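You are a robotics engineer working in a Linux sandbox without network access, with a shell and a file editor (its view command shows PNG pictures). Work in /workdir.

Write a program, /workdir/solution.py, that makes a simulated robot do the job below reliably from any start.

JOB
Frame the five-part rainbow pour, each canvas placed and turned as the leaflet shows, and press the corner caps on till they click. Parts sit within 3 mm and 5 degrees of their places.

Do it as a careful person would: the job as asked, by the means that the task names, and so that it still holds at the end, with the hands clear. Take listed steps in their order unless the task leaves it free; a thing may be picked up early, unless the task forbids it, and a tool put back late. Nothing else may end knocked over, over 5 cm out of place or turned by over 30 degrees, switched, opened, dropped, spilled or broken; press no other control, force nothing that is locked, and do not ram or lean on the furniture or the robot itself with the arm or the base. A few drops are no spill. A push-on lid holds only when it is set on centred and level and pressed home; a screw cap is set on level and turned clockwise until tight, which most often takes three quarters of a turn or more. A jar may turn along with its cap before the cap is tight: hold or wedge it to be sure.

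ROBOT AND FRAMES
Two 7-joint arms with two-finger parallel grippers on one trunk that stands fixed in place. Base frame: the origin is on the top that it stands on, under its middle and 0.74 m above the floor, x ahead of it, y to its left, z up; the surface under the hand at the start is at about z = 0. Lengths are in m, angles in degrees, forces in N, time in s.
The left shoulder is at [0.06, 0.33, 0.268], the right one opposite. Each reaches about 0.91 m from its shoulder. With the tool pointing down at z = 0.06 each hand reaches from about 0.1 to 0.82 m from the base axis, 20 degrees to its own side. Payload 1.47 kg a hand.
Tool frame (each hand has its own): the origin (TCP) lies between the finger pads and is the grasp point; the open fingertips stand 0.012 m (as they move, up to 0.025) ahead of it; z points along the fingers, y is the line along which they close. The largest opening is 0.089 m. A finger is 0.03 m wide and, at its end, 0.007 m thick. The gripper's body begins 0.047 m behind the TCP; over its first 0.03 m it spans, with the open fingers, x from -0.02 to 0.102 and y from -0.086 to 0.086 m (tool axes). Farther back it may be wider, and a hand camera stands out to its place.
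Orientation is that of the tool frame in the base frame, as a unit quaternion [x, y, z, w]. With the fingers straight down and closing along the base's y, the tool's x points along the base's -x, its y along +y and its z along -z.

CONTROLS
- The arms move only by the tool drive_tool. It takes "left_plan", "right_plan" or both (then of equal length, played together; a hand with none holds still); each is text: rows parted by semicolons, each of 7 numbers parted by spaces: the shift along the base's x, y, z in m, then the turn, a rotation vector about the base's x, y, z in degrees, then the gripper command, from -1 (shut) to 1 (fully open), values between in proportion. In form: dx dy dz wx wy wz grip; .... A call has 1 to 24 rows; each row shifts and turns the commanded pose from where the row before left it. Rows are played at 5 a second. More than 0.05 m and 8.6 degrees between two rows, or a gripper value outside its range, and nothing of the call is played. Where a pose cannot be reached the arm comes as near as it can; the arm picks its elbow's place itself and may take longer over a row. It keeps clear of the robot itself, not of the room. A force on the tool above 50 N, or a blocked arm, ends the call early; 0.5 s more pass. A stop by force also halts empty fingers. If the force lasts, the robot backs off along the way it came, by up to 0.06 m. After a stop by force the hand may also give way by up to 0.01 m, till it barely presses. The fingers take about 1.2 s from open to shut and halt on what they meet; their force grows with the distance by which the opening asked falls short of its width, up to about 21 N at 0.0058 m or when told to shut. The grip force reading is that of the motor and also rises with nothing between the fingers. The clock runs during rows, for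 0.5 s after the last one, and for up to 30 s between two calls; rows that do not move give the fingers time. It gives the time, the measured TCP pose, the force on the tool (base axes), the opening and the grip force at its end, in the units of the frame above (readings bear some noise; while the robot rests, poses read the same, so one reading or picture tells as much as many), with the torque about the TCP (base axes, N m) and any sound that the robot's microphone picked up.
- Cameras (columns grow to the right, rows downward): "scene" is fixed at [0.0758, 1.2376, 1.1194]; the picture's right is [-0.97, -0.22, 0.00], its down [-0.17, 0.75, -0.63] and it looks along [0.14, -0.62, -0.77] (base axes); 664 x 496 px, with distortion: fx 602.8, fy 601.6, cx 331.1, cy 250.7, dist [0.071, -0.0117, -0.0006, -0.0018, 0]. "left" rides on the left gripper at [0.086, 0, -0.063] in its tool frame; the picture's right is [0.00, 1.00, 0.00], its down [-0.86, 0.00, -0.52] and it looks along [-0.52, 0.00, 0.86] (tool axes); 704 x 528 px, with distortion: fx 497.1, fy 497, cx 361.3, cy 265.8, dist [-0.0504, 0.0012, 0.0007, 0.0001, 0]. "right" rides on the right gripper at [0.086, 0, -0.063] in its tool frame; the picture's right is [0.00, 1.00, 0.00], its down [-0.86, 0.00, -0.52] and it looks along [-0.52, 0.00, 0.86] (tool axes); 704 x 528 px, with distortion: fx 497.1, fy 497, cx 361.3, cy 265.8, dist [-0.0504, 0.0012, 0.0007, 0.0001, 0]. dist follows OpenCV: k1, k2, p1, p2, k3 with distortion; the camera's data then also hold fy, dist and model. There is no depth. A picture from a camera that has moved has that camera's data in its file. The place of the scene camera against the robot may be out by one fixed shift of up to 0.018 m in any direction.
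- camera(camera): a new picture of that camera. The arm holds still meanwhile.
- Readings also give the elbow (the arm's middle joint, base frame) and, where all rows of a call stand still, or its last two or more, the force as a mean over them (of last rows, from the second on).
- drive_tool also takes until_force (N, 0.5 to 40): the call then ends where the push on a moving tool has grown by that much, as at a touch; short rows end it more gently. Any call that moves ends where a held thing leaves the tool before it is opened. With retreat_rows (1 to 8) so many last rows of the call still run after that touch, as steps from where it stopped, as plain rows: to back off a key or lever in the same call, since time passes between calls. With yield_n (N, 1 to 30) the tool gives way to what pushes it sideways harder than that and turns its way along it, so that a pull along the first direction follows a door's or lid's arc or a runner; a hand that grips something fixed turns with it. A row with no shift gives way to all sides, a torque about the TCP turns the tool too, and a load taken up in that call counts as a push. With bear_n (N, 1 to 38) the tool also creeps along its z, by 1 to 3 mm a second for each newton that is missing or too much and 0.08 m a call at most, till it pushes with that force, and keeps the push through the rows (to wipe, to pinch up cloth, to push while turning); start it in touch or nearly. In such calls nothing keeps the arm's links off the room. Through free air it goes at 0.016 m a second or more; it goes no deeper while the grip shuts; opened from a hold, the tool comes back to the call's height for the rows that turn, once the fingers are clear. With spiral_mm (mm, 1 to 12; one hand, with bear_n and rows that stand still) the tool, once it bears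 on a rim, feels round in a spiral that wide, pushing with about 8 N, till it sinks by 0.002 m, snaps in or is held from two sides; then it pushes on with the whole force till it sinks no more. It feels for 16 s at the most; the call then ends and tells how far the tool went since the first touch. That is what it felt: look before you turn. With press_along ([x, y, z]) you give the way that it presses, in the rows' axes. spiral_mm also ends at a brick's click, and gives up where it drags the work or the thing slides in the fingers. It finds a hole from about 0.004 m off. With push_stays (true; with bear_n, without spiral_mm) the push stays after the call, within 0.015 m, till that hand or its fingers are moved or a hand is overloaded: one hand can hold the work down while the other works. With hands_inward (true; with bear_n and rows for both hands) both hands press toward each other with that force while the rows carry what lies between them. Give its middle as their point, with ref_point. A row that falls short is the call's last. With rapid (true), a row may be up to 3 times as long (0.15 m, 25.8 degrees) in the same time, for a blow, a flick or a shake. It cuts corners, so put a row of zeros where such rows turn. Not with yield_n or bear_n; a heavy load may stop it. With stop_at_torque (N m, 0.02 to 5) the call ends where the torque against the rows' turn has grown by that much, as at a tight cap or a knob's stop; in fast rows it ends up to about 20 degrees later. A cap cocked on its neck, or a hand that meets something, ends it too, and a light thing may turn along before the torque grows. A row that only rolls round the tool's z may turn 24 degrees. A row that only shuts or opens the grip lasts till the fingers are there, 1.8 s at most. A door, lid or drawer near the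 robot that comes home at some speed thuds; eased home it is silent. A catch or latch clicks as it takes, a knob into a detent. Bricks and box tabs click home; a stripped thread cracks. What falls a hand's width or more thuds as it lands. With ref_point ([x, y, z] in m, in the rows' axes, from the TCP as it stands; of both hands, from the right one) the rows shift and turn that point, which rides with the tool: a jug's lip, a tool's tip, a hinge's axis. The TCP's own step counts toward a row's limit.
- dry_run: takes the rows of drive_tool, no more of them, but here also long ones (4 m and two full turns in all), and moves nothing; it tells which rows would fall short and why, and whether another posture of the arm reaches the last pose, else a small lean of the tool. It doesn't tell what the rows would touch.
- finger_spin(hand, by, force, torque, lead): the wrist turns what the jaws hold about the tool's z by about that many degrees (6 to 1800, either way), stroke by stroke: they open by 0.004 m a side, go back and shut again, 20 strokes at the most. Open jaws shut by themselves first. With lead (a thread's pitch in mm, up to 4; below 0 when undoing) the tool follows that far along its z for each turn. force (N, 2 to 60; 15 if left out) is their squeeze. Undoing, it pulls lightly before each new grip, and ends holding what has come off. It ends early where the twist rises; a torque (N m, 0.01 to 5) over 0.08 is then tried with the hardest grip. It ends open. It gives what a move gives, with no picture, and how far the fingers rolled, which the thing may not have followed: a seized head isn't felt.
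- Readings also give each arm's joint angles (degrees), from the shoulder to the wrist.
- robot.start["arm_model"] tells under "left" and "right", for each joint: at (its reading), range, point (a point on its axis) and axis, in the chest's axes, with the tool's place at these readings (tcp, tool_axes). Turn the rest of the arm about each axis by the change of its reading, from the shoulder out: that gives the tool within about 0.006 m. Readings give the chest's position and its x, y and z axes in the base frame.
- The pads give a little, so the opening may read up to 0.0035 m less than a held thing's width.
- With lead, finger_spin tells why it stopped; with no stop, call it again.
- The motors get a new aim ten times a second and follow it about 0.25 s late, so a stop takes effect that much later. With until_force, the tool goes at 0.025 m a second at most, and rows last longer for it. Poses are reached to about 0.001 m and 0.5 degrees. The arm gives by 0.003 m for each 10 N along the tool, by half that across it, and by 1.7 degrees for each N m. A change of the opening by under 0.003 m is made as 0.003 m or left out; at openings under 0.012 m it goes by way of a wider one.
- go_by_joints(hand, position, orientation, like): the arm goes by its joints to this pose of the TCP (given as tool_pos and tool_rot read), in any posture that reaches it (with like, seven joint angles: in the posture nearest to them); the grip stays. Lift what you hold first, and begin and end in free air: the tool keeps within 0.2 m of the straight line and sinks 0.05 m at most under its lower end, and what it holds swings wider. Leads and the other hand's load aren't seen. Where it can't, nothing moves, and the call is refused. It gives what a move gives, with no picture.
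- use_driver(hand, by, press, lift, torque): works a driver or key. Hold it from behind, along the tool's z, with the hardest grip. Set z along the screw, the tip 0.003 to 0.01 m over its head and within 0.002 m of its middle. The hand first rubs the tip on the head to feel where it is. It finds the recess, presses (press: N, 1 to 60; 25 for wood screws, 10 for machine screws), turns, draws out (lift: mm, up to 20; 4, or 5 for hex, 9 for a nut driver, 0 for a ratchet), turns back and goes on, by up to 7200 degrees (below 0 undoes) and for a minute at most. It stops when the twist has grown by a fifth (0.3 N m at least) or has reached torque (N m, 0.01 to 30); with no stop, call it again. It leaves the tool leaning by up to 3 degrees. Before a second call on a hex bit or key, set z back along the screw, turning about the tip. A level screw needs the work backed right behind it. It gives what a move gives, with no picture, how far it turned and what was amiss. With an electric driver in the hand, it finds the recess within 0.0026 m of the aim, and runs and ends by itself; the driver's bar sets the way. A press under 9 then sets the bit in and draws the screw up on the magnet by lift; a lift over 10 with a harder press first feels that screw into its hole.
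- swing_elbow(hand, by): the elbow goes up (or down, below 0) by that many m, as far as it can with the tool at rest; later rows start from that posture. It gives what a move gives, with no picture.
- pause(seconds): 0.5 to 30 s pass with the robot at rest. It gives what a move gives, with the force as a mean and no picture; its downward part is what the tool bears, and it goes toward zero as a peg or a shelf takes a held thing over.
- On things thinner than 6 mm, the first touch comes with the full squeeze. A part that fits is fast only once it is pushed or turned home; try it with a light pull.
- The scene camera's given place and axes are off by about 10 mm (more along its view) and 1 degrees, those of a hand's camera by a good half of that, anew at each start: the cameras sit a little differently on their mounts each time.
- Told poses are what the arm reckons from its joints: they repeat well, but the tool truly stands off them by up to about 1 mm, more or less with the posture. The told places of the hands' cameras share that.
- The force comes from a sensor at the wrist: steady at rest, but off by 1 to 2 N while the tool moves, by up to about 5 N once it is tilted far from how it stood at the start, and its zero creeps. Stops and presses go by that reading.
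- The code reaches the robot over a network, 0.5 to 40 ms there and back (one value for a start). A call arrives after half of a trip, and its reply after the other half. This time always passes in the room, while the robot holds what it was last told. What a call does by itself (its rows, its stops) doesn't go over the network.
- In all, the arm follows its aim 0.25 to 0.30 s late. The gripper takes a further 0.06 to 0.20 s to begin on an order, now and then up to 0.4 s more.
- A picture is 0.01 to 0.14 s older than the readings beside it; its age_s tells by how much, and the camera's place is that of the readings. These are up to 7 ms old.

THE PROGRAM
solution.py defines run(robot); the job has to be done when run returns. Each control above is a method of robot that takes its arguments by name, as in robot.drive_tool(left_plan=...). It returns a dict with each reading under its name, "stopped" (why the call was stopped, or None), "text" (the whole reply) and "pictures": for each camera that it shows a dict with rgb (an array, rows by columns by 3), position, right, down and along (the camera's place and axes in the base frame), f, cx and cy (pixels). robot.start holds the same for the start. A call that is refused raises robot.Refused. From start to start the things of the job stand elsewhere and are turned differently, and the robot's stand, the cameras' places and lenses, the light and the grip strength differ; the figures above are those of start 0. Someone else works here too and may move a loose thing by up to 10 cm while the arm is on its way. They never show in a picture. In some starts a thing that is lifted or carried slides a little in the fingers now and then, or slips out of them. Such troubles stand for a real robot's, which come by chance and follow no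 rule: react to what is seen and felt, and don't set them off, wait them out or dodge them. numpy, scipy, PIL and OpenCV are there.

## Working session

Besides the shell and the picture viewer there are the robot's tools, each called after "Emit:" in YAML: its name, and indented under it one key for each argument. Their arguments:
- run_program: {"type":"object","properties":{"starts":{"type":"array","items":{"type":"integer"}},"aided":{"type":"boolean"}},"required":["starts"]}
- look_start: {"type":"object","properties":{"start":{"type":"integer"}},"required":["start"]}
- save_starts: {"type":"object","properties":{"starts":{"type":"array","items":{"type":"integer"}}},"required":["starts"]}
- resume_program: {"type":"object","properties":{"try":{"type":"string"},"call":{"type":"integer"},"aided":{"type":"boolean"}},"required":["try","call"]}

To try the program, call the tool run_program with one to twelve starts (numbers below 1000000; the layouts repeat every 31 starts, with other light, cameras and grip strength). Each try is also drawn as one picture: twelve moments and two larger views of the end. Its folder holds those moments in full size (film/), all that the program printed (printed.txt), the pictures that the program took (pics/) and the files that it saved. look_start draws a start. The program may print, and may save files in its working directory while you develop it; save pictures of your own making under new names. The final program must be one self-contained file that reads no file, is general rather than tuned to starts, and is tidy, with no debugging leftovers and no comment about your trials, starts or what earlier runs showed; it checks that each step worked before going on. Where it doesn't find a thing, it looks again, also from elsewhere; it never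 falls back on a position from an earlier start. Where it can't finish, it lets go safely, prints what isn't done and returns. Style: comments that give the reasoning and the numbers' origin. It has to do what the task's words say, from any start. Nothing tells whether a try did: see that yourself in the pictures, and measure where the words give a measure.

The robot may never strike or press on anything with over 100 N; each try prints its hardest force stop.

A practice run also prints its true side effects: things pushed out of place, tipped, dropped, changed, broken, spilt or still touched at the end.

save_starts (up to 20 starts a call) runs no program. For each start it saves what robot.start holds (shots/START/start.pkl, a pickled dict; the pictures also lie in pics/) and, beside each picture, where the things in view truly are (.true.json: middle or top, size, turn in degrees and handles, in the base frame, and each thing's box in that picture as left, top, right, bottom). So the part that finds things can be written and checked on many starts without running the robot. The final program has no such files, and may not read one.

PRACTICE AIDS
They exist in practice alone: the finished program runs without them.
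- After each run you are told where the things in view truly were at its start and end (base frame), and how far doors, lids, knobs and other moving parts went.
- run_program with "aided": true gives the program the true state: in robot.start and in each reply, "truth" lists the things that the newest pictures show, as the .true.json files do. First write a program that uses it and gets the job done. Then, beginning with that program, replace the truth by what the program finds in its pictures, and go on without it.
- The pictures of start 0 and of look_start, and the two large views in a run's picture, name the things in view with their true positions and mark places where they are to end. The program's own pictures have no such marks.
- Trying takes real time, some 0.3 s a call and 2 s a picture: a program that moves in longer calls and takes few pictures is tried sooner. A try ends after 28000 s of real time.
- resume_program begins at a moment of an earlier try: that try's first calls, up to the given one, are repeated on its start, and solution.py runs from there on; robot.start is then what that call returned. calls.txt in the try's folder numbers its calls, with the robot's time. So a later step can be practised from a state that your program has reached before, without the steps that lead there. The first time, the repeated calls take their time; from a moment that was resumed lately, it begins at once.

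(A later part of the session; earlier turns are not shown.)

```bash
cd /workdir && cat src/10_geometry.py src/20_kit.py
```

```text
import collections
import functools
import itertools

import cv2
import numpy as np
from scipy.sparse.csgraph import dijkstra
from scipy.spatial.transform import Rotation

MM = 1e-3
DEG = np.pi / 180
UP = np.array([0.0, 0.0, 1.0])


# ---------------------------------------------------------------- geometry
# A pose is a 4 x 4 matrix; lengths are in m and angles in radians.

def rot(axis, angle):
    """Turn about x, y or z (0, 1, 2); an array of angles gives an array of turns."""
    angle = np.asarray(angle, float)
    i, j = ((1, 2), (2, 0), (0, 1))[axis]
    out = np.zeros(angle.shape + (3, 3))
    out[..., axis, axis] = 1
    out[..., i, i] = out[..., j, j] = np.cos(angle)
    out[..., j, i] = np.sin(angle)
    out[..., i, j] = -np.sin(angle)
    return out


def pose(place=(0, 0, 0), turn=None):
    out = np.eye(4)
    out[:3, 3] = place
    if turn is not None:
        out[:3, :3] = turn
    return out


def flat(x, y, yaw=0.0, z=0.0):
    return pose((x, y, z), rot(2, yaw))


def raised(p, by):
    return pose((0, 0, by)) @ p


def inv(p):
    return pose(-p[:3, :3].T @ p[:3, 3], p[:3, :3].T)


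def carry(p, points):
    return np.asarray(points, float) @ p[:3, :3].T + p[:3, 3]


def nudge(v):
    """The pose that six numbers stand for: a shift, then a rotation vector."""
    return pose(v[:3], cv2.Rodrigues(np.array(v[3:6], float))[0])


def between(a, b):
    """Shift and rotation vector, in base axes, that lead from pose a to pose b."""
    turn = Rotation.from_matrix(b[:3, :3] @ a[:3, :3].T).as_rotvec()
    return b[:3, 3] - a[:3, 3], turn


def yaw_of(p):
    return np.arctan2(p[1, 0], p[0, 0])


def tilt_of(p):
    return np.arccos(np.clip(p[2, 2], -1, 1))


def wrap(angle, period=2 * np.pi):
    return (angle + period / 2) % period - period / 2


def norm(v):
    return np.sqrt(np.sum(np.square(v), axis=-1))


def unit(v):
    return v / np.maximum(norm(v), 1e-12)[..., None]


def grid(xs, ys, z):
    return np.array([(x, y, z) for x in np.atleast_1d(xs) for y in np.atleast_1d(ys)])


def span(half, count):
    return np.linspace(-half, half, count)


def box_gap(points, centre, half):
    """Distance of points from an upright box, below 0 inside it."""
    d = np.abs(points - centre) - half
    return norm(np.maximum(d, 0)) + np.minimum(d.max(-1), 0)


def box_corners(centre, half):
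    return centre + np.array(list(itertools.product((-1, 1), repeat=3))) * half


class Shape:
    """A part as boxes, upright turned pieces and round holes, with its foot at z = 0.

    boxes: (centre, half size, radius of the edges); turned: (x, y, [(radius, z), ...]);
    holes: (x, y, z of the upper face, radius).
    """

    def __init__(self, boxes=(), turned=(), holes=()):
        self.boxes = [(np.array(c, float), np.array(h, float), r) for c, h, r in boxes]
        self.holes = holes
        ring = np.linspace(0, 2 * np.pi, 72, endpoint=False)
        self.turned = [np.array([(x + r * np.cos(a), y + r * np.sin(a), z)
                                 for r, z in profile for a in ring]) for x, y, profile in turned]
        self.pieces = [box_corners(c, h) for c, h, _ in self.boxes] + self.turned
        corners = np.concatenate(self.pieces)
        self.centre = (corners.max(0) + corners.min(0)) / 2
        self.half = (corners.max(0) - corners.min(0)) / 2

    def skin(self):
        """Points about 4 mm apart on the boxes' upper faces, and some on the turned pieces."""
        faces = [centre + grid(*(span(h, 2 + int(h / 0.002)) for h in half[:2]), half[2])
                 for centre, half, _ in self.boxes]
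        return np.vstack(faces + [corners[::9] for corners in self.turned])

    def rim(self, step, z):
        """Points round the box that holds the shape, at a height and at most a step apart."""
        xs, ys = (span(h, 2 + int(2 * h / step)) for h in self.half[:2])
        return np.array([(x, y, z) for x in xs for y in ys
                         if x in xs[[0, -1]] or y in ys[[0, -1]]])

    def hides(self, eye, points, grow=-0.3 * MM):
        """Whether one of the boxes stands between the eye and each point."""
        way = points - eye
        way[np.abs(way) < 1e-9] = 1e-9
        hidden = np.zeros(len(points), bool)
        for centre, half, radius in self.boxes:
            a, b = ((centre + s * (half + grow - radius / 2) - eye) / way for s in (-1, 1))
            enter, leave = np.minimum(a, b).max(1), np.maximum(a, b).min(1)
            hidden |= (enter < leave) & (enter < 1) & (leave > 0)
        return hidden

    def outline(self, eye, step):
        """Points of the outline seen from the eye, and the outward direction at each."""
        found = [self._box_outline(k, eye, step) for k in range(len(self.boxes))]
        found += [self._turned_outline(v, eye, step / 2) for v in self.turned]
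        for x, y, z, radius in self.holes:
            if eye[2] > z:
                a = np.linspace(0, 2 * np.pi, max(12, int(12 * radius / step)), endpoint=False)
                out = np.stack([np.cos(a), np.sin(a), 0 * a], 1)
                points = (x, y, z) + radius * out
                found.append((points, unit(np.cross(np.cross(UP, out), points - eye))))
        points, outward = (np.concatenate(column) for column in zip(*found))
        shown = ~self.hides(eye, points)
        return points[shown], outward[shown]

    def _box_outline(self, index, eye, step):
        centre, half, radius = self.boxes[index]
        found = [(np.zeros((0, 3)),) * 2]
        for k, s, t in itertools.product(range(3), (-1, 1), (-1, 1)):
            along, n1, n2 = np.eye(3)[k], s * np.eye(3)[k - 1], t * np.eye(3)[k - 2]
            middle = centre + (n1 + n2) * half
            if (n1 @ (eye - middle) > 0) == (n2 @ (eye - middle) > 0):
                continue  # an outline edge parts a face that is seen from one that is not
            count = max(2, int(2 * half[k] / step))
            at = ((np.arange(count) + 0.5) / count * 2 - 1) * (half[k] - radius)
            points = middle + at[:, None] * along
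            for other, (c, h, _) in enumerate(self.boxes):
                if other != index:  # a seam with another box is no outline
                    points = points[box_gap(points, c, h) > 0.1 * MM]
            out = unit(np.cross(along, points - eye))
            out *= np.sign(out @ (n1 + n2))[:, None]
            found.append((points + radius * (out - n1 - n2), out))
        return tuple(np.concatenate(column) for column in zip(*found))

    @staticmethod
    def _turned_outline(corners, eye, step):
        look = unit(corners.mean(0) - eye)
        side = unit(np.cross(look, np.eye(3)[np.argmin(np.abs(look))]))
        seen = (corners - eye) @ np.array([side, np.cross(look, side), look]).T
        picture = 1000 * seen[:, :2] / seen[:, 2:]
        hull = cv2.convexHull(picture.astype(np.float32), returnPoints=False)[:, 0]
        hull = np.append(hull, hull[0])
        run = np.append(0, np.cumsum(norm(np.diff(picture[hull], axis=0))))
        count = max(16, int(run[-1] / 1000 * seen[:, 2].mean() / step))
        at = (np.arange(count) + 0.5) / count * run[-1]
        points = np.stack([np.interp(at, run, corners[hull, k]) for k in range(3)], 1)
        along = np.diff(corners[hull], axis=0)[np.searchsorted(run, at) - 1]
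        out = unit(np.cross(along, points - eye))
        return points, out * np.sign(np.sum(out * (points - corners.mean(0)), 1))[:, None]


# ---------------------------------------------------------------- the kit
# Sizes are measured on the parts themselves, by camera and by touch. The board's frame has x to
# the right and y up, as the leaflet draws it from above.

COLOURS = ("red", "yellow", "green", "blue", "purple")  # the leaflet's order from left to right
BOARD_TOP = 0.0105
BLOCK_TOP = 0.0188
PITCH = 0.068  # from block to block
PIN_X, PIN_Y, PIN_TOP, PIN_RADIUS = 0.186, 0.075, 0.039, 0.003
RAIL_WIDTH, RAIL_HEIGHT, LAP, HOLE_RADIUS = 0.018, 0.020, 0.0185, 0.00355
CORNERS = list(itertools.product((-1, 1), repeat=2))
PIN_PROFILE = [(PIN_RADIUS, BOARD_TOP), (PIN_RADIUS, PIN_TOP - MM), (PIN_RADIUS - MM, PIN_TOP)]
LEAFLET = np.array([0.21, 0.0965, 0.265])  # half width, half depth and height of its stand
LEAFLET_LEAN = 30 * DEG
LEAFLET_CORNERS = np.array([(s * LEAFLET[0], y, z) for s in (-1, 1) for y, z in (
    (-LEAFLET[1], 0), (LEAFLET[1], 0), (LEAFLET[2] * np.tan(LEAFLET_LEAN) - LEAFLET[1], LEAFLET[2]))])


def rail_shape(hole_x, lap_foot):
    """A bar whose two ends are half as thick, each with a hole for a pin."""
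    end, side, half = hole_x + RAIL_WIDTH / 2, RAIL_WIDTH / 2, RAIL_HEIGHT / 2
    laps = [((s * (end - LAP / 2), 0, lap_foot + half / 2), (LAP / 2, side, half / 2), 0)
            for s in (-1, 1)]
    return Shape([((0, 0, half), (end - LAP, side, half), 0)] + laps,
                 holes=[(s * hole_x, 0, lap_foot + half, HOLE_RADIUS) for s in (-1, 1)])


SHAPES = {
    "board": Shape([((0, 0, BOARD_TOP / 2), (0.195, 0.084, BOARD_TOP / 2), 0)]
                   + [((k * PITCH, 0, (BLOCK_TOP + BOARD_TOP) / 2),
                       (0.014, 0.039, (BLOCK_TOP - BOARD_TOP) / 2), 1.5 * MM) for k in range(-2, 3)],
                   [(i * PIN_X, j * PIN_Y, PIN_PROFILE) for i, j in CORNERS]),
    "canvas": Shape([((0, 0, 0.008), (0.025, 0.05, 0.008), 0)]),  # white end at +y, black at -y
    "long rail": rail_shape(PIN_X, 0),
    "short rail": rail_shape(PIN_Y, RAIL_HEIGHT / 2),
    "cap": Shape(turned=[(0, 0, [(0.008, 0)] + [(0.008 * f, 0.0154 - 0.0034 * f * f)
                                                for f in (1, 0.8, 0.6, 0.3)])]),
    "tape": Shape(turned=[(0, 0, [(0.056, 0), (0.056, 0.025)])]),  # not of the kit: to be left alone
}


class Part:
    """One thing on the table. Its pose is None while it is not known where it is."""

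    def __init__(self, kind, colour=None):
        self.kind, self.colour, self.shape = kind, colour, SHAPES[kind]
        self.name = f"{colour} {kind}" if colour else kind
        self.pose = self.last_seen = None


class Seat:
    """A place on the board, in the board's frame, and the part that sits there."""

    def __init__(self, name, x, y, z, yaw=0.0):
        self.name, self.pose, self.part = name, flat(x, y, yaw, z), None
        self.pressed = False

    @property
    def done(self):
        return self.part is not None and (self.pressed or self.name != "cap")


def leaflet_steps():
    """The seats of the leaflet's steps 2 to 5; within a step their order is free."""
    return [[Seat(f"{c} canvas", (k - 2) * PITCH, 0, BOARD_TOP) for k, c in enumerate(COLOURS)],
            [Seat("long rail", 0, s * PIN_Y, BOARD_TOP) for s in (-1, 1)],
            [Seat("short rail", s * PIN_X, 0, BOARD_TOP, 90 * DEG) for s in (-1, 1)],
            [Seat("cap", i * PIN_X, j * PIN_Y, BOARD_TOP + RAIL_HEIGHT) for i, j in CORNERS]]
```

```bash
cd /workdir && cat src/30_body.py
```

```text
# ---------------------------------------------------------------- the robot's body
# Link offsets and joint ranges are those of robot.start["arm_model"]; the ranges are 5 degrees
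# short of the true ones, so that a straight stroke from a planned posture still has room.

UPPER_ARM = np.array([0.0525, 0, 0.293])
FOREARM = np.array([-0.0775, 0, 0.3425])
WRIST = np.array([-0.076, 0, 0.247])
RANGES = DEG * np.array([(-170, 170), (-111, 113), (-170, 170), (32, 176), (-170, 170),
                         (-90, 173), (-170, 170)])

# Balls (x, y, z, radius) that cover each link of the right arm, as its pictures show it.
# The left arm is its mirror image.
LINK_BALLS = [np.array(balls) for balls in (
    [(0, 0, -.07, .048), (0, 0, 0, .05), (0, .04, 0, .05)],
    [(0, .075, 0, .05), (0, .07, .06, .04), (0, .04, .115, .045), (0, 0, .16, .047)],
    [(-.05, 0, -.08, .047), (-.025, 0, -.04, .047), (0, 0, 0, .05), (0, -.035, 0, .048)],
    [(0, -.065, 0, .045), (-.03, -.065, .05, .038), (-.06, -.04, .1, .042), (-.0775, 0, .15, .045)],
    [(0, 0, -.14, .043), (0, .02, -.09, .042), (0, .055, -.05, .036), (0, .06, 0, .04)],
    [(0, 0, 0, .044), (0, -.03, 0, .042), (-.076, 0, -.02, .042), (-.076, 0, .03, .042),
     (-.076, 0, .08, .042)],
    [(0, 0, -.125, .043), (0, .02, -.09, .036), (0, -.02, -.09, .036), (.055, 0, -.11, .016),
     (.09, 0, -.075, .024)])]
RADII = np.append(np.concatenate(LINK_BALLS)[:, 3], (.024, .024, .018, .018))  # knuckles, fingers
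NEAR_SHOULDER, NEAR_HAND = slice(0, 7), slice(17, None)

# What never moves, as upright cylinders (x, y, radius, foot, top): the two arms' flanges and
# columns; the mast's foot, its bracket, the mast, which leans back a little, and its head.
POSTS = np.array([(.06, .33, .064, 0, .02), (.06, .33, .05, 0, .2), (.06, -.33, .064, 0, .02),
                  (.06, -.33, .05, 0, .2), (0, 0, .047, 0, .1), (.04, 0, .033, .08, .125),
                  (-.06, 0, .04, .08, .15), (0, 0, .025, .1, .35), (-.015, 0, .03, .35, .9),
                  (0, 0, .12, .88, 1.3)])
BASES = np.array([(0.06, 0.33), (0.06, -0.33)])

OPEN = 0.0889
FINGERS_DOWN = rot(1, np.pi)
MOUNT = pose((0.086, 0, -0.063), rot(1, -31.14 * DEG) @ rot(2, 90 * DEG))  # camera on the tool


def fingertip(opening):
    """How far the tips stand ahead of the TCP: the fingers swing on links 55 mm long."""
    return np.sqrt(0.055 ** 2 - (0.0355 - (OPEN - opening) / 2) ** 2) - 0.030


def fingers(opening):
    """Both fingers in the tool's frame; they thicken in two steps from the tip up."""
    tip = fingertip(opening)
    return Shape([((0, s * (opening + thick) / 2, tip - (low + high) / 2),
                   (0.015, thick / 2, (high - low) / 2), 0) for s in (-1, 1)
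                  for low, high, thick in ((0, .017, .007), (.017, .036, .013), (.036, .07, .03))])


class Chain:
    """Kinematics of one arm. A posture is its 7 joint angles; most methods take many at once."""

    def __init__(self, side):
        self.outward = 1 if side == "left" else -1
        self.shoulder = np.array([0.06, 0.33 * self.outward, 0.268])
        self.signs = np.array([-self.outward, 1] * 3 + [-self.outward])  # posture to readings

    def links(self, q):
        place, turn, out = self.shoulder + 0 * q[..., :3], np.eye(3), []
        for k, offset in enumerate((0, 0, UPPER_ARM, 0, FOREARM, 0, WRIST)):
            before, turn = turn, turn @ rot(2 - k % 2, q[..., k] + np.pi * (k == 6))
            if k in (2, 4, 6):
                place = place + (turn if k == 2 else before) @ offset
            out.append((place, turn))
        return out

    def tool(self, q):
        return pose(*self.links(q)[-1])

    def balls(self, q, opening, load=()):
        """Centres of the balls that cover the arm, followed by the points of what it holds."""
        jaws = [(0, s * (opening / 2 + out), z) for out, z in ((.018, -.055), (.008, -.015))
                for s in (-1, 1)]
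        local = [b[:, :3] * (1, -self.outward, 1) for b in LINK_BALLS]
        local[-1] = np.vstack([local[-1], jaws, np.reshape(load, (-1, 3))])
        return np.concatenate([place[..., None, :] + points @ np.swapaxes(turn, -1, -2)
                               for (place, turn), points in zip(self.links(q), local)], -2)

    def postures(self, tool):
        """Postures that reach a pose, the easiest first.

        With joint 7 given, the wrist's place is known, its distance from the shoulder gives the
        elbow's bend, and the forearm has to stand square to joint 6. Joint 7 is stepped round
        from where the arm lies in one upright plane.
        """
        square = tool[:3, :3].T @ np.cross(UP, tool[:3, 3] - self.shoulder)
        steps = np.concatenate([np.arange(-180, 180, 4.0), (-2, -1, 1, 2, 178, 179, -179, -178)])
        q7 = wrap(np.arctan2(-square[0], -square[1]) + steps * DEG)
        hand = tool[:3, :3] @ rot(2, -q7 - np.pi)
        span = tool[:3, 3] - hand @ WRIST - self.shoulder
        upper, fore, line = norm(UPPER_ARM), norm(FOREARM), unit(span)
        straight = np.arctan2(UPPER_ARM[0], UPPER_ARM[2]) - np.arctan2(FOREARM[0], FOREARM[2])
        found = []
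        with np.errstate(invalid="ignore", divide="ignore"):  # out of reach gives nan
            q4 = straight + np.arccos((norm(span) ** 2 - upper ** 2 - fore ** 2) / (2 * upper * fore))
            bent = UPPER_ARM + rot(1, q4) @ FOREARM
            lead = np.arctan2(bent[:, 0], bent[:, 2])
            along = np.sum(hand[:, :, 1] * line, 1)
            across = hand[:, :, 1] - along[:, None] * line
            cos = (-along / np.tan(q4 - lead) / norm(across))[:, None]
            for s, t in CORNERS:
                e = cos * unit(across) + s * np.sqrt(1 - cos ** 2) * np.cross(line, unit(across))
                arm = np.stack([e, np.cross(line, e), line], 2) @ rot(1, -lead)
                rest = np.swapaxes(arm @ rot(1, q4), 1, 2) @ hand
                found.append(np.stack([
                    np.arctan2(t * arm[:, 1, 2], t * arm[:, 0, 2]), t * np.arccos(arm[:, 2, 2]),
                    np.arctan2(t * arm[:, 2, 1], -t * arm[:, 2, 0]), q4,
                    np.arctan2(-rest[:, 0, 1], rest[:, 1, 1]),
                    np.arctan2(-rest[:, 2, 0], rest[:, 2, 2]), q7], 1))
            q = np.concatenate(found)
            q = q[((q > RANGES[:, 0]) & (q < RANGES[:, 1])).all(1)]
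        return q[np.argsort(strain(q))]


def strain(q):
    """How awkward a posture is: 0 for an arm in one upright plane, far from its joints' ends."""
    room = np.minimum(q - RANGES[:, 0], RANGES[:, 1] - q)
    return (q[..., 2] ** 2 + 0.4 * q[..., 4] ** 2 + 0.03 * q[..., 0] ** 2
            + 4 * np.sum(np.maximum(0.3 - room, 0) ** 2, -1))


class Room:
    """What the arms have to keep off."""

    def __init__(self):
        self.leaflet = None  # its pose: x along its face, y to its back
        # Walls are not looked for. The arms keep over what is known to be open: the room round
        # their own bases, and round whatever has been seen to stand on the table.
        self.open = np.zeros((0, 2))
        self.widen(BASES, 0.40)

    def widen(self, places, radius=0.15):
        ring = radius * rot(2, np.arange(12) * 30 * DEG)[:, :2, 0]
        known = np.vstack([self.open] + [place[:2] + ring for place in places])
        self.open = cv2.convexHull(np.round(known, 2).astype(np.float32))[:, 0].astype(float)

    def set_leaflet(self, place):
        if place is not None:
            self.leaflet = place
            self.widen(carry(place, LEAFLET_CORNERS[::3]))

    def gaps(self, points, unknown=True):
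        """Distance of points from the robot's fixed parts and from the leaflet.

        While the leaflet is unknown, it counts as standing anywhere ahead of the bases.
        """
        p = points[..., None, :]
        aside = norm(p[..., :2] - POSTS[:, :2]) - POSTS[:, 2]
        above = np.maximum(POSTS[:, 3] - p[..., 2], p[..., 2] - POSTS[:, 4])
        gap = np.where((aside > 0) & (above > 0), np.hypot(aside, above),
                       np.maximum(aside, above)).min(-1)
        if self.leaflet is None:
            near = 0.28 - points[..., 0]
            return np.minimum(gap, np.maximum(points[..., 2] - LEAFLET[2], near)) if unknown else gap
        x, y, z = np.moveaxis(carry(inv(self.leaflet), points), -1, 0)
        face = z * np.sin(LEAFLET_LEAN) - (y + LEAFLET[1]) * np.cos(LEAFLET_LEAN)
        sides = np.stack([np.abs(x) - LEAFLET[0], np.maximum(face, z - LEAFLET[2])], -1)
        return np.minimum(gap, norm(np.maximum(sides, 0)) + np.minimum(sides.max(-1), 0))

    def beyond(self, points):
        """How far points stand out of the room that is known to be open."""
        out = unit(np.roll(self.open, -1, 0) - self.open)[:, ::-1] * (1, -1)
        return (points[..., :2] @ out.T - np.sum(self.open * out, 1)).max(-1)


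CLEAR = 0.012  # kept between the arm and all else
CARRY_HEIGHT = 0.056  # the tips and their load pass 10 mm over the finished frame


class Planner:
    """Postures and paths for one arm, with a given opening and load, while the other rests."""

    def __init__(self, chain, room, other_balls, opening, load=(), refused=()):
        self.chain, self.room, self.other, self.opening = chain, room, other_balls, opening
        self.refused = refused
        tips = [(0.015 * i, j * (opening / 2 + 0.007), fingertip(opening)) for i, j in CORNERS]
        self.load = np.vstack([tips, np.reshape(load, (-1, 3))])
        self.radii = np.append(RADII, np.zeros(len(self.load)))

    def slack(self, q, floor):
        """The least room to spare in each posture; below 0, something is too close."""
        balls, radii = self.chain.balls(q, self.opening, self.load), self.radii
        moving, size = balls[:, 3:], radii[3:]  # the first link only turns on its column
        own = norm(balls[:, NEAR_HAND, None] - balls[:, None, NEAR_SHOULDER])
        squares = (np.sum(moving ** 2, 2)[..., None] + np.sum(self.other ** 2, 1)
                   - 2 * moving @ self.other.T)
        return np.minimum.reduce([
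            (self.room.gaps(moving) - size).min(1) - CLEAR,
            (own - radii[NEAR_HAND, None] - radii[NEAR_SHOULDER]).min((1, 2)) - CLEAR,
            (np.sqrt(np.abs(squares)) - size[:, None] - RADII).min((1, 2)) - 2 * CLEAR,
            -(self.room.beyond(moving) + size).max(1),
            (moving[..., 2] - size)[:, :len(RADII) - 7].min(1) - min(floor + 0.04, CARRY_HEIGHT),
            balls[:, len(RADII):, 2].min(1) - floor])

    def posture(self, tool, floor=CARRY_HEIGHT, near=None):
        """The easiest free posture for a pose, or the one next to a given posture; else None."""
        q = self.chain.postures(tool)
        for refused in self.refused:
            q = q[np.abs(q - refused).max(1) > 12 * DEG]
        if near is not None:
            far = np.abs(q - near).max(1)
            q = q[np.argsort(far)][:min(3, np.sum(far < 35 * DEG))]
        for batch in np.split(q, (6, 40)):
            if len(batch):
                free = batch[self.slack(batch, floor) > 0]
                if len(free):
                    return free[np.argmin(self.cost(free))]
        return None

    def cost(self, q):
        return strain(q) + 60 * np.maximum(0.02 - self.slack(q, floor=-1), 0)

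    def stroke(self, tool, rise):
        """Posture and cost for coming straight down on a pose from so far above it, or None."""
        low = self.posture(tool, floor=0)
        high = None if low is None else self.posture(raised(tool, rise), near=low)
        if high is None:
            return None
        return high, self.cost(np.array([low, high])).max()

    def is_free(self, a, b):
        """Whether the joints may run straight from a to b; from a tight start, no tighter."""
        steps = 2 + int(np.abs(b - a).max() / (2.5 * DEG))
        slack = self.slack(np.linspace(a, b, steps), CARRY_HEIGHT)
        return slack.min() > min(slack[0], 0) - 2 * MM

    def path(self, start, goal):
        """Postures that lead from start to goal, or None: a road map whose edges are tried lazily."""
        if self.is_free(start, goal):
            return [start, goal]
        nodes = [start, goal]
        for q, rise in itertools.product((start, goal), (0.03, 0.08, 0.16, 0.26)):
            higher = self.chain.postures(raised(self.chain.tool(q), rise))
            nodes += list(higher[np.argsort(np.abs(higher - q).max(1))[:1]])
        nodes, draw = np.array(nodes), np.random.default_rng(0)
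        for spread in (0.15, 0.4, 0.8):
            ends = nodes[draw.integers(len(nodes), size=(2, 250))]
            extra = ends[0] + draw.random((250, 1)) * (ends[1] - ends[0])
            extra = np.clip(extra + draw.normal(0, spread, extra.shape), *RANGES.T)
            nodes = np.vstack([nodes, extra[self.slack(extra, CARRY_HEIGHT) > 5 * MM][:70]])
            place = self.chain.links(nodes)[-1][0]
            cost = 0.2 + norm(nodes[:, None] - nodes) + 3 * norm(place[:, None] - place)
            checked = set()
            for _ in range(300):
                length, before = dijkstra(cost, indices=0, return_predecessors=True)
                if not np.isfinite(length[1]):
                    break
                route = [1]
                while route[0]:
                    route.insert(0, before[route[0]])
                for edge in zip(route, route[1:]):
                    if edge not in checked and not self.is_free(*nodes[list(edge)]):
                        cost[edge] = np.inf
                        break
                    checked.add(edge)
                else:
                    return list(nodes[route])
        return None
```

```bash
cd /workdir && cat src/40_sight.py
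```

```text
# ---------------------------------------------------------------- seeing
# A thing is first found by its colours, to a few mm, and then measured by its outline.

# Colour classes, as bits. Hue and strength are the angle and length of (log R/G, log G/B) less
# the table's own, which takes out the light and the camera's cast.
PLAIN, DARK, WOOD, RED, YELLOW, GREEN, BLUE, PURPLE = (1 << k for k in range(8))
PAINTS = dict(zip(COLOURS, (RED, YELLOW, GREEN, BLUE, PURPLE)))
HUES = {WOOD: (56, 14, 0.2, 0.85), RED: (-10, 26, 0.5, 9), YELLOW: (82, 17, 0.45, 9),
        GREEN: (138, 30, 0.45, 9), BLUE: (234, 24, 0.5, 9), PURPLE: (294, 24, 0.55, 9)}
BALL = unit(np.array([d for d in itertools.product((-1, 0, 1), repeat=3) if any(d)]))


class View:
    """One picture of a hand's camera, undistorted, and the tool's pose when it was taken."""

    def __init__(self, picture, arm, robot_balls):
        self.arm = arm
        # The camera's axes are told with more digits than the tool's, the tool's place steadier.
        axes = Rotation.from_matrix(np.array([picture[k] for k in ("right", "down", "along")]).T)
        self.tool = pose(arm.pose[:3, 3], axes.as_matrix() @ MOUNT[:3, :3].T)
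        self.lens = np.array([[picture["f"], 0, picture["cx"]], [0, picture["fy"], picture["cy"]],
                              [0, 0, 1]])
        self.size = picture["rgb"].shape[1::-1]
        maps = cv2.initUndistortRectifyMap(self.lens, np.array(picture["dist"], float), None,
                                           self.lens, self.size, cv2.CV_32FC1)
        self.rgb = cv2.remap(np.ascontiguousarray(picture["rgb"]), *maps, cv2.INTER_CUBIC)
        ring = rot(2, np.arange(12) * 30 * DEG)[:, :, 0]
        solids = [c + 1.25 * r * BALL for c, r in robot_balls]
        solids += [np.vstack([(x, y, z) + (r + 0.008) * ring for z in ends])
                   for x, y, r, *ends in POSTS]
        jaws = [carry(self.tool, piece) for piece in fingers(arm.width).pieces]
        self.shown = ~self.cover(solids, 3) & ~self.cover(jaws, 5 if arm.calibrated else 35)
        self.shown[:3] = self.shown[-3:] = self.shown[:, :3] = self.shown[:, -3:] = False

    @property
    def camera(self):
        return self.tool @ self.arm.mount

    def project(self, points):
        """Pixels of points in the camera's frame; what is behind it lands far outside."""
        flat_points = points[..., :2] / np.maximum(points[..., 2:], 0.005)
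        return flat_points * self.lens.diagonal()[:2] + self.lens[:2, 2]

    def pixels(self, points):
        return self.project(carry(inv(self.camera), points))

    def ground(self, pixels, z):
        """Where the pixels' rays meet the level z."""
        rays = np.append(pixels, np.ones((len(pixels), 1)), 1) @ np.linalg.inv(self.lens).T
        rays, eye = rays @ self.camera[:3, :3].T, self.camera[:3, 3]
        return eye + rays * (z - eye[2]) / np.minimum(rays[:, 2:], -0.05)

    def lookup(self, image, pixels):
        at = np.clip(np.rint(pixels), 0, np.array(self.size) - 1).astype(int)
        return image[at[..., 1], at[..., 0]]

    def cover(self, solids, margin):
        """Mask of the pixels that convex solids, each given by its corners, stand in."""
        mask, camera = np.zeros(self.size[::-1], np.uint8), inv(self.camera)
        for corners in solids:
            seen = carry(camera, corners)
            if seen[:, 2].max() > 0.02:
                pixels = np.clip(self.project(seen), -20000, 20000).astype(np.int32)
                cv2.fillConvexPoly(mask, cv2.convexHull(pixels), 1)
        return cv2.dilate(mask, np.ones((2 * margin + 1,) * 2, np.uint8)) > 0

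    def classes(self):
        """Each pixel's colour classes; 0 where the robot is in the way."""
        log = np.log(cv2.GaussianBlur(self.rgb.astype(np.float32), (0, 0), 1) + 4)
        tint, light = log[..., :2] - log[..., 1:], log.max(2)
        rows, columns = np.nonzero(self.shown[::4, ::4])
        some = 4 * np.stack([columns, rows], 1)
        ahead = norm(self.ground(some, 0) - (0.3, 0, 0))
        some = some[ahead <= np.percentile(ahead, 70)]  # leaves out most of floor and wall
        some = some[self.lookup(light, some) >= np.percentile(self.lookup(light, some), 45)]
        tint = tint - np.median(self.lookup(tint, some), 0)
        light = light - np.median(self.lookup(light, some))
        hue, strength = np.arctan2(tint[..., 1], tint[..., 0]) / DEG, norm(tint)
        out = np.where((light < -0.6) & (strength < 0.4), DARK, 0)
        for bit, (middle, width, weakest, strongest) in HUES.items():
            out[(np.abs(wrap(hue - middle, 360)) < width) & (strength > weakest)
                & (strength < strongest)] |= bit
        out[out == DARK | WOOD] = WOOD
        return (np.maximum(out, PLAIN) * self.shown).astype(np.uint8)

    def edges(self, pixels, normals, reach):
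        """The four clearest edges along each normal: how far off each is, and how clear (0 to 1)."""
        image = cv2.GaussianBlur(self.rgb.astype(np.float32), (0, 0), 0.6)
        steps = np.arange(-reach - 1.5, reach + 1.6, 0.5)
        line = pixels[:, None] + steps[:, None] * normals[:, None]
        aside = normals[:, None, ::-1] * (1, -1)
        profile = sum(cv2.remap(image, (line + k * aside).astype(np.float32), None, cv2.INTER_CUBIC)
                      for k in (-1.5, 0, 1.5)) / 3
        slope = norm(profile[:, 2:] - profile[:, :-2])
        before, here, after = slope[:, :-2], slope[:, 1:-1], slope[:, 2:]
        peak = (here > before) & (here >= after) & self.lookup(self.shown, line[:, 2:-2])
        place = steps[2:-2] + 0.25 * (before - after) / np.minimum(before - 2 * here + after, -1e-6)
        height = np.maximum(here - 2.5, 0) * peak  # the grain makes slopes of up to 2.5 levels
        best = np.argsort(-height, 1)[:, :4]
        height = np.take_along_axis(height, best, 1)
        return np.take_along_axis(place * peak, best, 1), height / (height + 6)


Fit = collections.namedtuple("Fit", "pose share doubt mount")


def spread(x=0.0, y=0.0, z=0.0, roll=0.0, pitch=0.0, yaw=0.0):
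    """How far a pose may be off, in mm and degrees along and about its own axes."""
    return np.array([x * MM, y * MM, z * MM, roll * DEG, pitch * DEG, yaw * DEG])


def outline_in(view, things, seen, hiders):
    """Outline points of a group of (shape, pose), whose frame the camera sees at `seen`."""
    eye, found = inv(seen)[:3, 3], []
    for shape, place in things:
        far = max(norm(carry(place, shape.centre) - eye) - norm(shape.half), abs(eye[2]), 0.06)
        points, outward = shape.outline(carry(inv(place), eye), min(0.012 * far, 0.004))
        found.append((carry(place, points), outward @ place[:3, :3].T))
    points, outward = (np.concatenate(column) for column in zip(*found))
    keep = view.lookup(view.shown, view.project(carry(seen, points)))
    points, outward = points[keep], outward[keep]
    for group, grow in ((things, -0.3 * MM), (hiders, 1.5 * MM)):
        for shape, place in group:
            keep = ~shape.hides(carry(inv(place), eye), carry(inv(place), points), grow)
            points, outward = points[keep], outward[keep]
    pixels = view.project(carry(seen, points))
    out, along = (view.project(carry(seen, points + 1e-4 * d)) - pixels
                  for d in (outward, unit(np.cross(outward, points - eye))))
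    normals = unit(along[:, ::-1] * (1, -1))
    return points, pixels, normals * np.sign(np.sum(normals * out, 1))[:, None]


def settle(slopes, places, clear, offset, tries):
    """The step, in units of the spread, that puts most outline points on edges.

    Several random first guesses are each drawn to their nearest edges by least squares with an
    ever narrower kernel, and the best end is taken: shadows and neighbours make false edges.
    """
    count = slopes.shape[1]
    steps = np.random.default_rng(0).normal(size=(tries, count)) * (np.arange(tries) > 0)[:, None]
    widest = max(0.25 * norm(slopes).max(), 2) if tries > 1 else 1.5
    for width in np.geomspace(widest, 0.7, 9):
        miss = places - (steps @ slopes.T)[..., None]
        pull = clear / (1 + (miss / width) ** 2) ** 2
        nearest = pull.argmax(2)[..., None]
        miss, pull = (np.take_along_axis(v, nearest, 2)[..., 0] for v in (miss, pull))
        weight = pull / (2 * width) ** 2  # neighbouring points err alike, so each counts less
        normal = (slopes.T * weight[:, None]) @ slopes + np.eye(count)
        wanted = (weight * miss) @ slopes - steps - offset
        steps = steps + np.linalg.solve(normal, wanted[..., None])[..., 0]
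    best = np.argmax(pull.sum(1) - 0.5 * np.sum((steps + offset) ** 2, 1))
    return steps[best], np.mean(pull[best] > 0.08), np.linalg.inv(normal[best]).diagonal() ** 0.5


def fit(views, things, start, leeway, hiders=(), mount_leeway=spread()):
    """Measure the pose of a rigid group of (shape, pose), and if asked the camera's mount too.

    hiders are other (shape, pose) in the base frame. The result's share is the part of the
    outline that lies on edges, its doubt what remains of the leeway.
    """
    scale = np.append(leeway, mount_leeway)
    free = np.diag(scale)[scale > 0]
    x = np.zeros(len(free))

    def seen(view, at):
        v = at @ free
        return inv(view.camera @ nudge(v[6:])) @ start @ nudge(v[:6])

    for tries in (48, 1, 1):
        found = []
        local = [(shape, inv(start @ nudge(x @ free)) @ place) for shape, place in hiders]
        for view in views:
            points, pixels, normals = outline_in(view, things, seen(view, x), local)
            if len(points) >= 8:
                slopes = np.stack([np.sum((view.project(carry(seen(view, x + 0.01 * d), points))
                                           - pixels) * normals, 1) / 0.01 for d in np.eye(len(x))], 1)
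                reach = np.clip(2.5 * norm(slopes).max(), 4, 70) if tries > 1 else 4
                found.append((slopes, *view.edges(pixels, normals, reach)))
        if not found:
            return Fit(start, 0.0, leeway, np.eye(4))
        step, share, doubt = settle(*(np.concatenate(column) for column in zip(*found)), x, tries)
        x = x + step
    return Fit(start @ nudge(x @ free), share, (doubt @ free)[:6], nudge((x @ free)[6:]))


def pattern(part):
    """What a part looks like: groups of (classes, points). The first is its own colour."""
    other = 255 & ~WOOD
    if part.kind == "canvas":
        paint, across = PAINTS[part.colour], span(0.021, 7)
        return [(paint, grid(across, span(0.014, 5) - 0.006, 0.016)),
                (DARK | paint, grid(across, (-0.048, -0.044), 0.016)),
                (PLAIN, grid(across, (0.041, 0.046), 0.016)),
                (255 & ~paint, grid((-0.035, 0.035), span(0.02, 5), 0.008)),
                (255 & ~DARK & ~paint, grid(across, (-0.056, -0.061), 0.008))]
    if part.kind == "board":
        blocks = np.arange(-2, 3) * PITCH
        return [(DARK, np.vstack([grid(span(0.17, 12), (-0.078, -0.056, 0.056, 0.078), BOARD_TOP),
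                                  grid((-0.19, -0.168, 0.168, 0.19), span(0.05, 5), BOARD_TOP)])),
                (255 & ~DARK, grid(span(0.18, 12), (-0.095, 0.095), 0.005)),
                (255 & ~DARK, grid((-0.206, 0.206), span(0.07, 7), 0.005)),
                (DARK, grid(blocks[1:] - PITCH / 2, span(0.03, 5), BOARD_TOP)),
                (255 & ~DARK, grid(np.add.outer(blocks, (-0.009, 0.009)).ravel(), span(0.025, 3),
                                   BLOCK_TOP))]
    if part.kind in ("cap", "tape"):
        ring = rot(2, np.arange(16) * 22.5 * DEG)[:, :, 0]
        bit, inner, outer = (YELLOW, 0.005, 0.018) if part.kind == "cap" else (BLUE, 0.051, 0.072)
        return [(bit, inner * ring + 1.6 * part.shape.centre),
                (255 & ~bit, outer * ring + part.shape.centre)]
    end = part.shape.half[0]
    return [(WOOD, grid(span(end - 0.02, 24), (-0.006, 0.006), 0.012)),
            (other, grid(span(end - 0.02, 12), (-0.02, 0.02), 0.01))] + [
        group for s in (-1, 1) for group in (
            (WOOD, grid(s * (end - np.array([0.005, 0.012, 0.02])), (-0.006, 0.006), 0.01)),
            (other, grid(s * (end + np.array([0.008, 0.014])), span(0.005, 3), 0.01)))]


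def leaflet_pattern():
    """The two rows of five colours in the leaflet's large drawings (mm on its face)."""
    groups = []
    for k, colour in enumerate(COLOURS):
        for x, z in ((78 + 24 * k, 52), (-68 + 21.5 * k, 64.5 - 3.1 * k)):
            x, z, _ = MM * grid(x + span(5, 3), z + span(3, 3), 0).T
            groups.append((PAINTS[colour], np.stack([x, z * np.tan(LEAFLET_LEAN) - LEAFLET[1], z], 1)))
    return groups


def patches(view, classes, bits, least, z=0.012):
    """Connected patches of a colour, each as points on the level z and its area (m2)."""
    mask = cv2.morphologyEx((classes & bits > 0).astype(np.uint8), cv2.MORPH_OPEN, np.ones((3, 3)))
    count, names, stats, _ = cv2.connectedComponentsWithStats(mask)
    found = []
    for k in range(1, count):
        if stats[k, cv2.CC_STAT_AREA] >= 20:
            points = view.ground(np.argwhere(names == k)[:, ::-1], z)
            depth = carry(inv(view.camera), points)[:, 2]
            area = np.sum(depth ** 3) / view.lens[0, 0] ** 2 / (view.camera[2, 3] - z)
            if area > least and depth.min() < 1.0:
                found.append((points, area))
    return found


def match(view, classes, groups, guesses):
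    """The (x, y, yaw) near the guesses at which a pattern fits best, and each group's share."""
    points = np.concatenate([p for _, p in groups])
    wanted = np.concatenate([np.full(len(p), bits, np.uint8) for bits, p in groups])
    member = np.concatenate([np.tile(row / len(p), (len(p), 1))
                             for row, (_, p) in zip(np.eye(len(groups)), groups)])
    size, draw = np.abs(points[:, :2]).max(0), np.random.default_rng(0)
    for step in (0.016, 0.008, 0.005, 0.003, 0.002, 0.0):
        placed = points @ rot(2, -guesses[:, 2]) + (guesses * (1, 1, 0))[:, None]
        shares = (view.lookup(classes, view.pixels(placed)) & wanted > 0) @ member
        order = np.argsort(-shares.sum(1) - shares[:, 0])[:12]
        best, share = guesses[order], shares[order[0]]
        jolts = draw.normal(size=(12, 24, 3)) * draw.random((12, 24, 1)) * step
        jolts *= (max(1, 12 * size[0]), 1, 1 / size.max())
        guesses = np.vstack([best, (best[:, None] + jolts @ rot(2, -best[:, 2])).reshape(-1, 3)])
    return flat(*best[0]), share


def spot_leaflet(view):
    """The leaflet's pose, or None. First guesses: a red and a blue patch 3 canvases apart."""
    groups, guesses = leaflet_pattern(), []
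    reds, blues = ([p.mean(0) for p, area in patches(view, view.classes, bit, 4e-5, 0.052)
                    if area < 1.2e-3] for bit in (RED, BLUE))
    for red, blue in itertools.product(reds, blues):
        if abs(norm(blue - red) - 0.072) < 0.012:
            yaw = np.arctan2(*(blue - red)[1::-1])
            guesses.append((*(red - rot(2, yaw) @ groups[0][1].mean(0))[:2], yaw))
    if guesses:
        place, share = match(view, view.classes, groups, np.repeat(guesses, 12, 0))
        if np.sum(share > 0.6) >= 8:
            return place
    return None


# Least area (m2) of a part's own colour: about half of what it shows from straight above.
LEAST_AREA = {"board": 0.004, "canvas": 0.0009, "long rail": 0.003, "short rail": 0.0014,
              "cap": 0.0001, "tape": 0.002}


def spot(view, classes, part, groups):
    """Poses at which the picture shows a part, and the middles of its colour's other patches."""
    found, unexplained, draw = [], [], np.random.default_rng(0)
    for points, area in patches(view, classes, groups[0][0], LEAST_AREA[part.kind] / 3):
        if part.kind == "cap" and area > 8 * LEAST_AREA["cap"]:
            continue
        if area > LEAST_AREA[part.kind]:
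            a, b = points[draw.integers(len(points), size=(2, min(len(points), 1200)))]
            guesses = np.column_stack([(a + b)[:, :2] / 2, np.arctan2(*(a - b).T[1::-1])])
            place, share = match(view, classes, groups, guesses)
            if share.min() > 0.45 and share.mean() > 0.8:
                found.append(place)
                continue
        unexplained.append(np.median(points, 0))
    return found, unexplained
```

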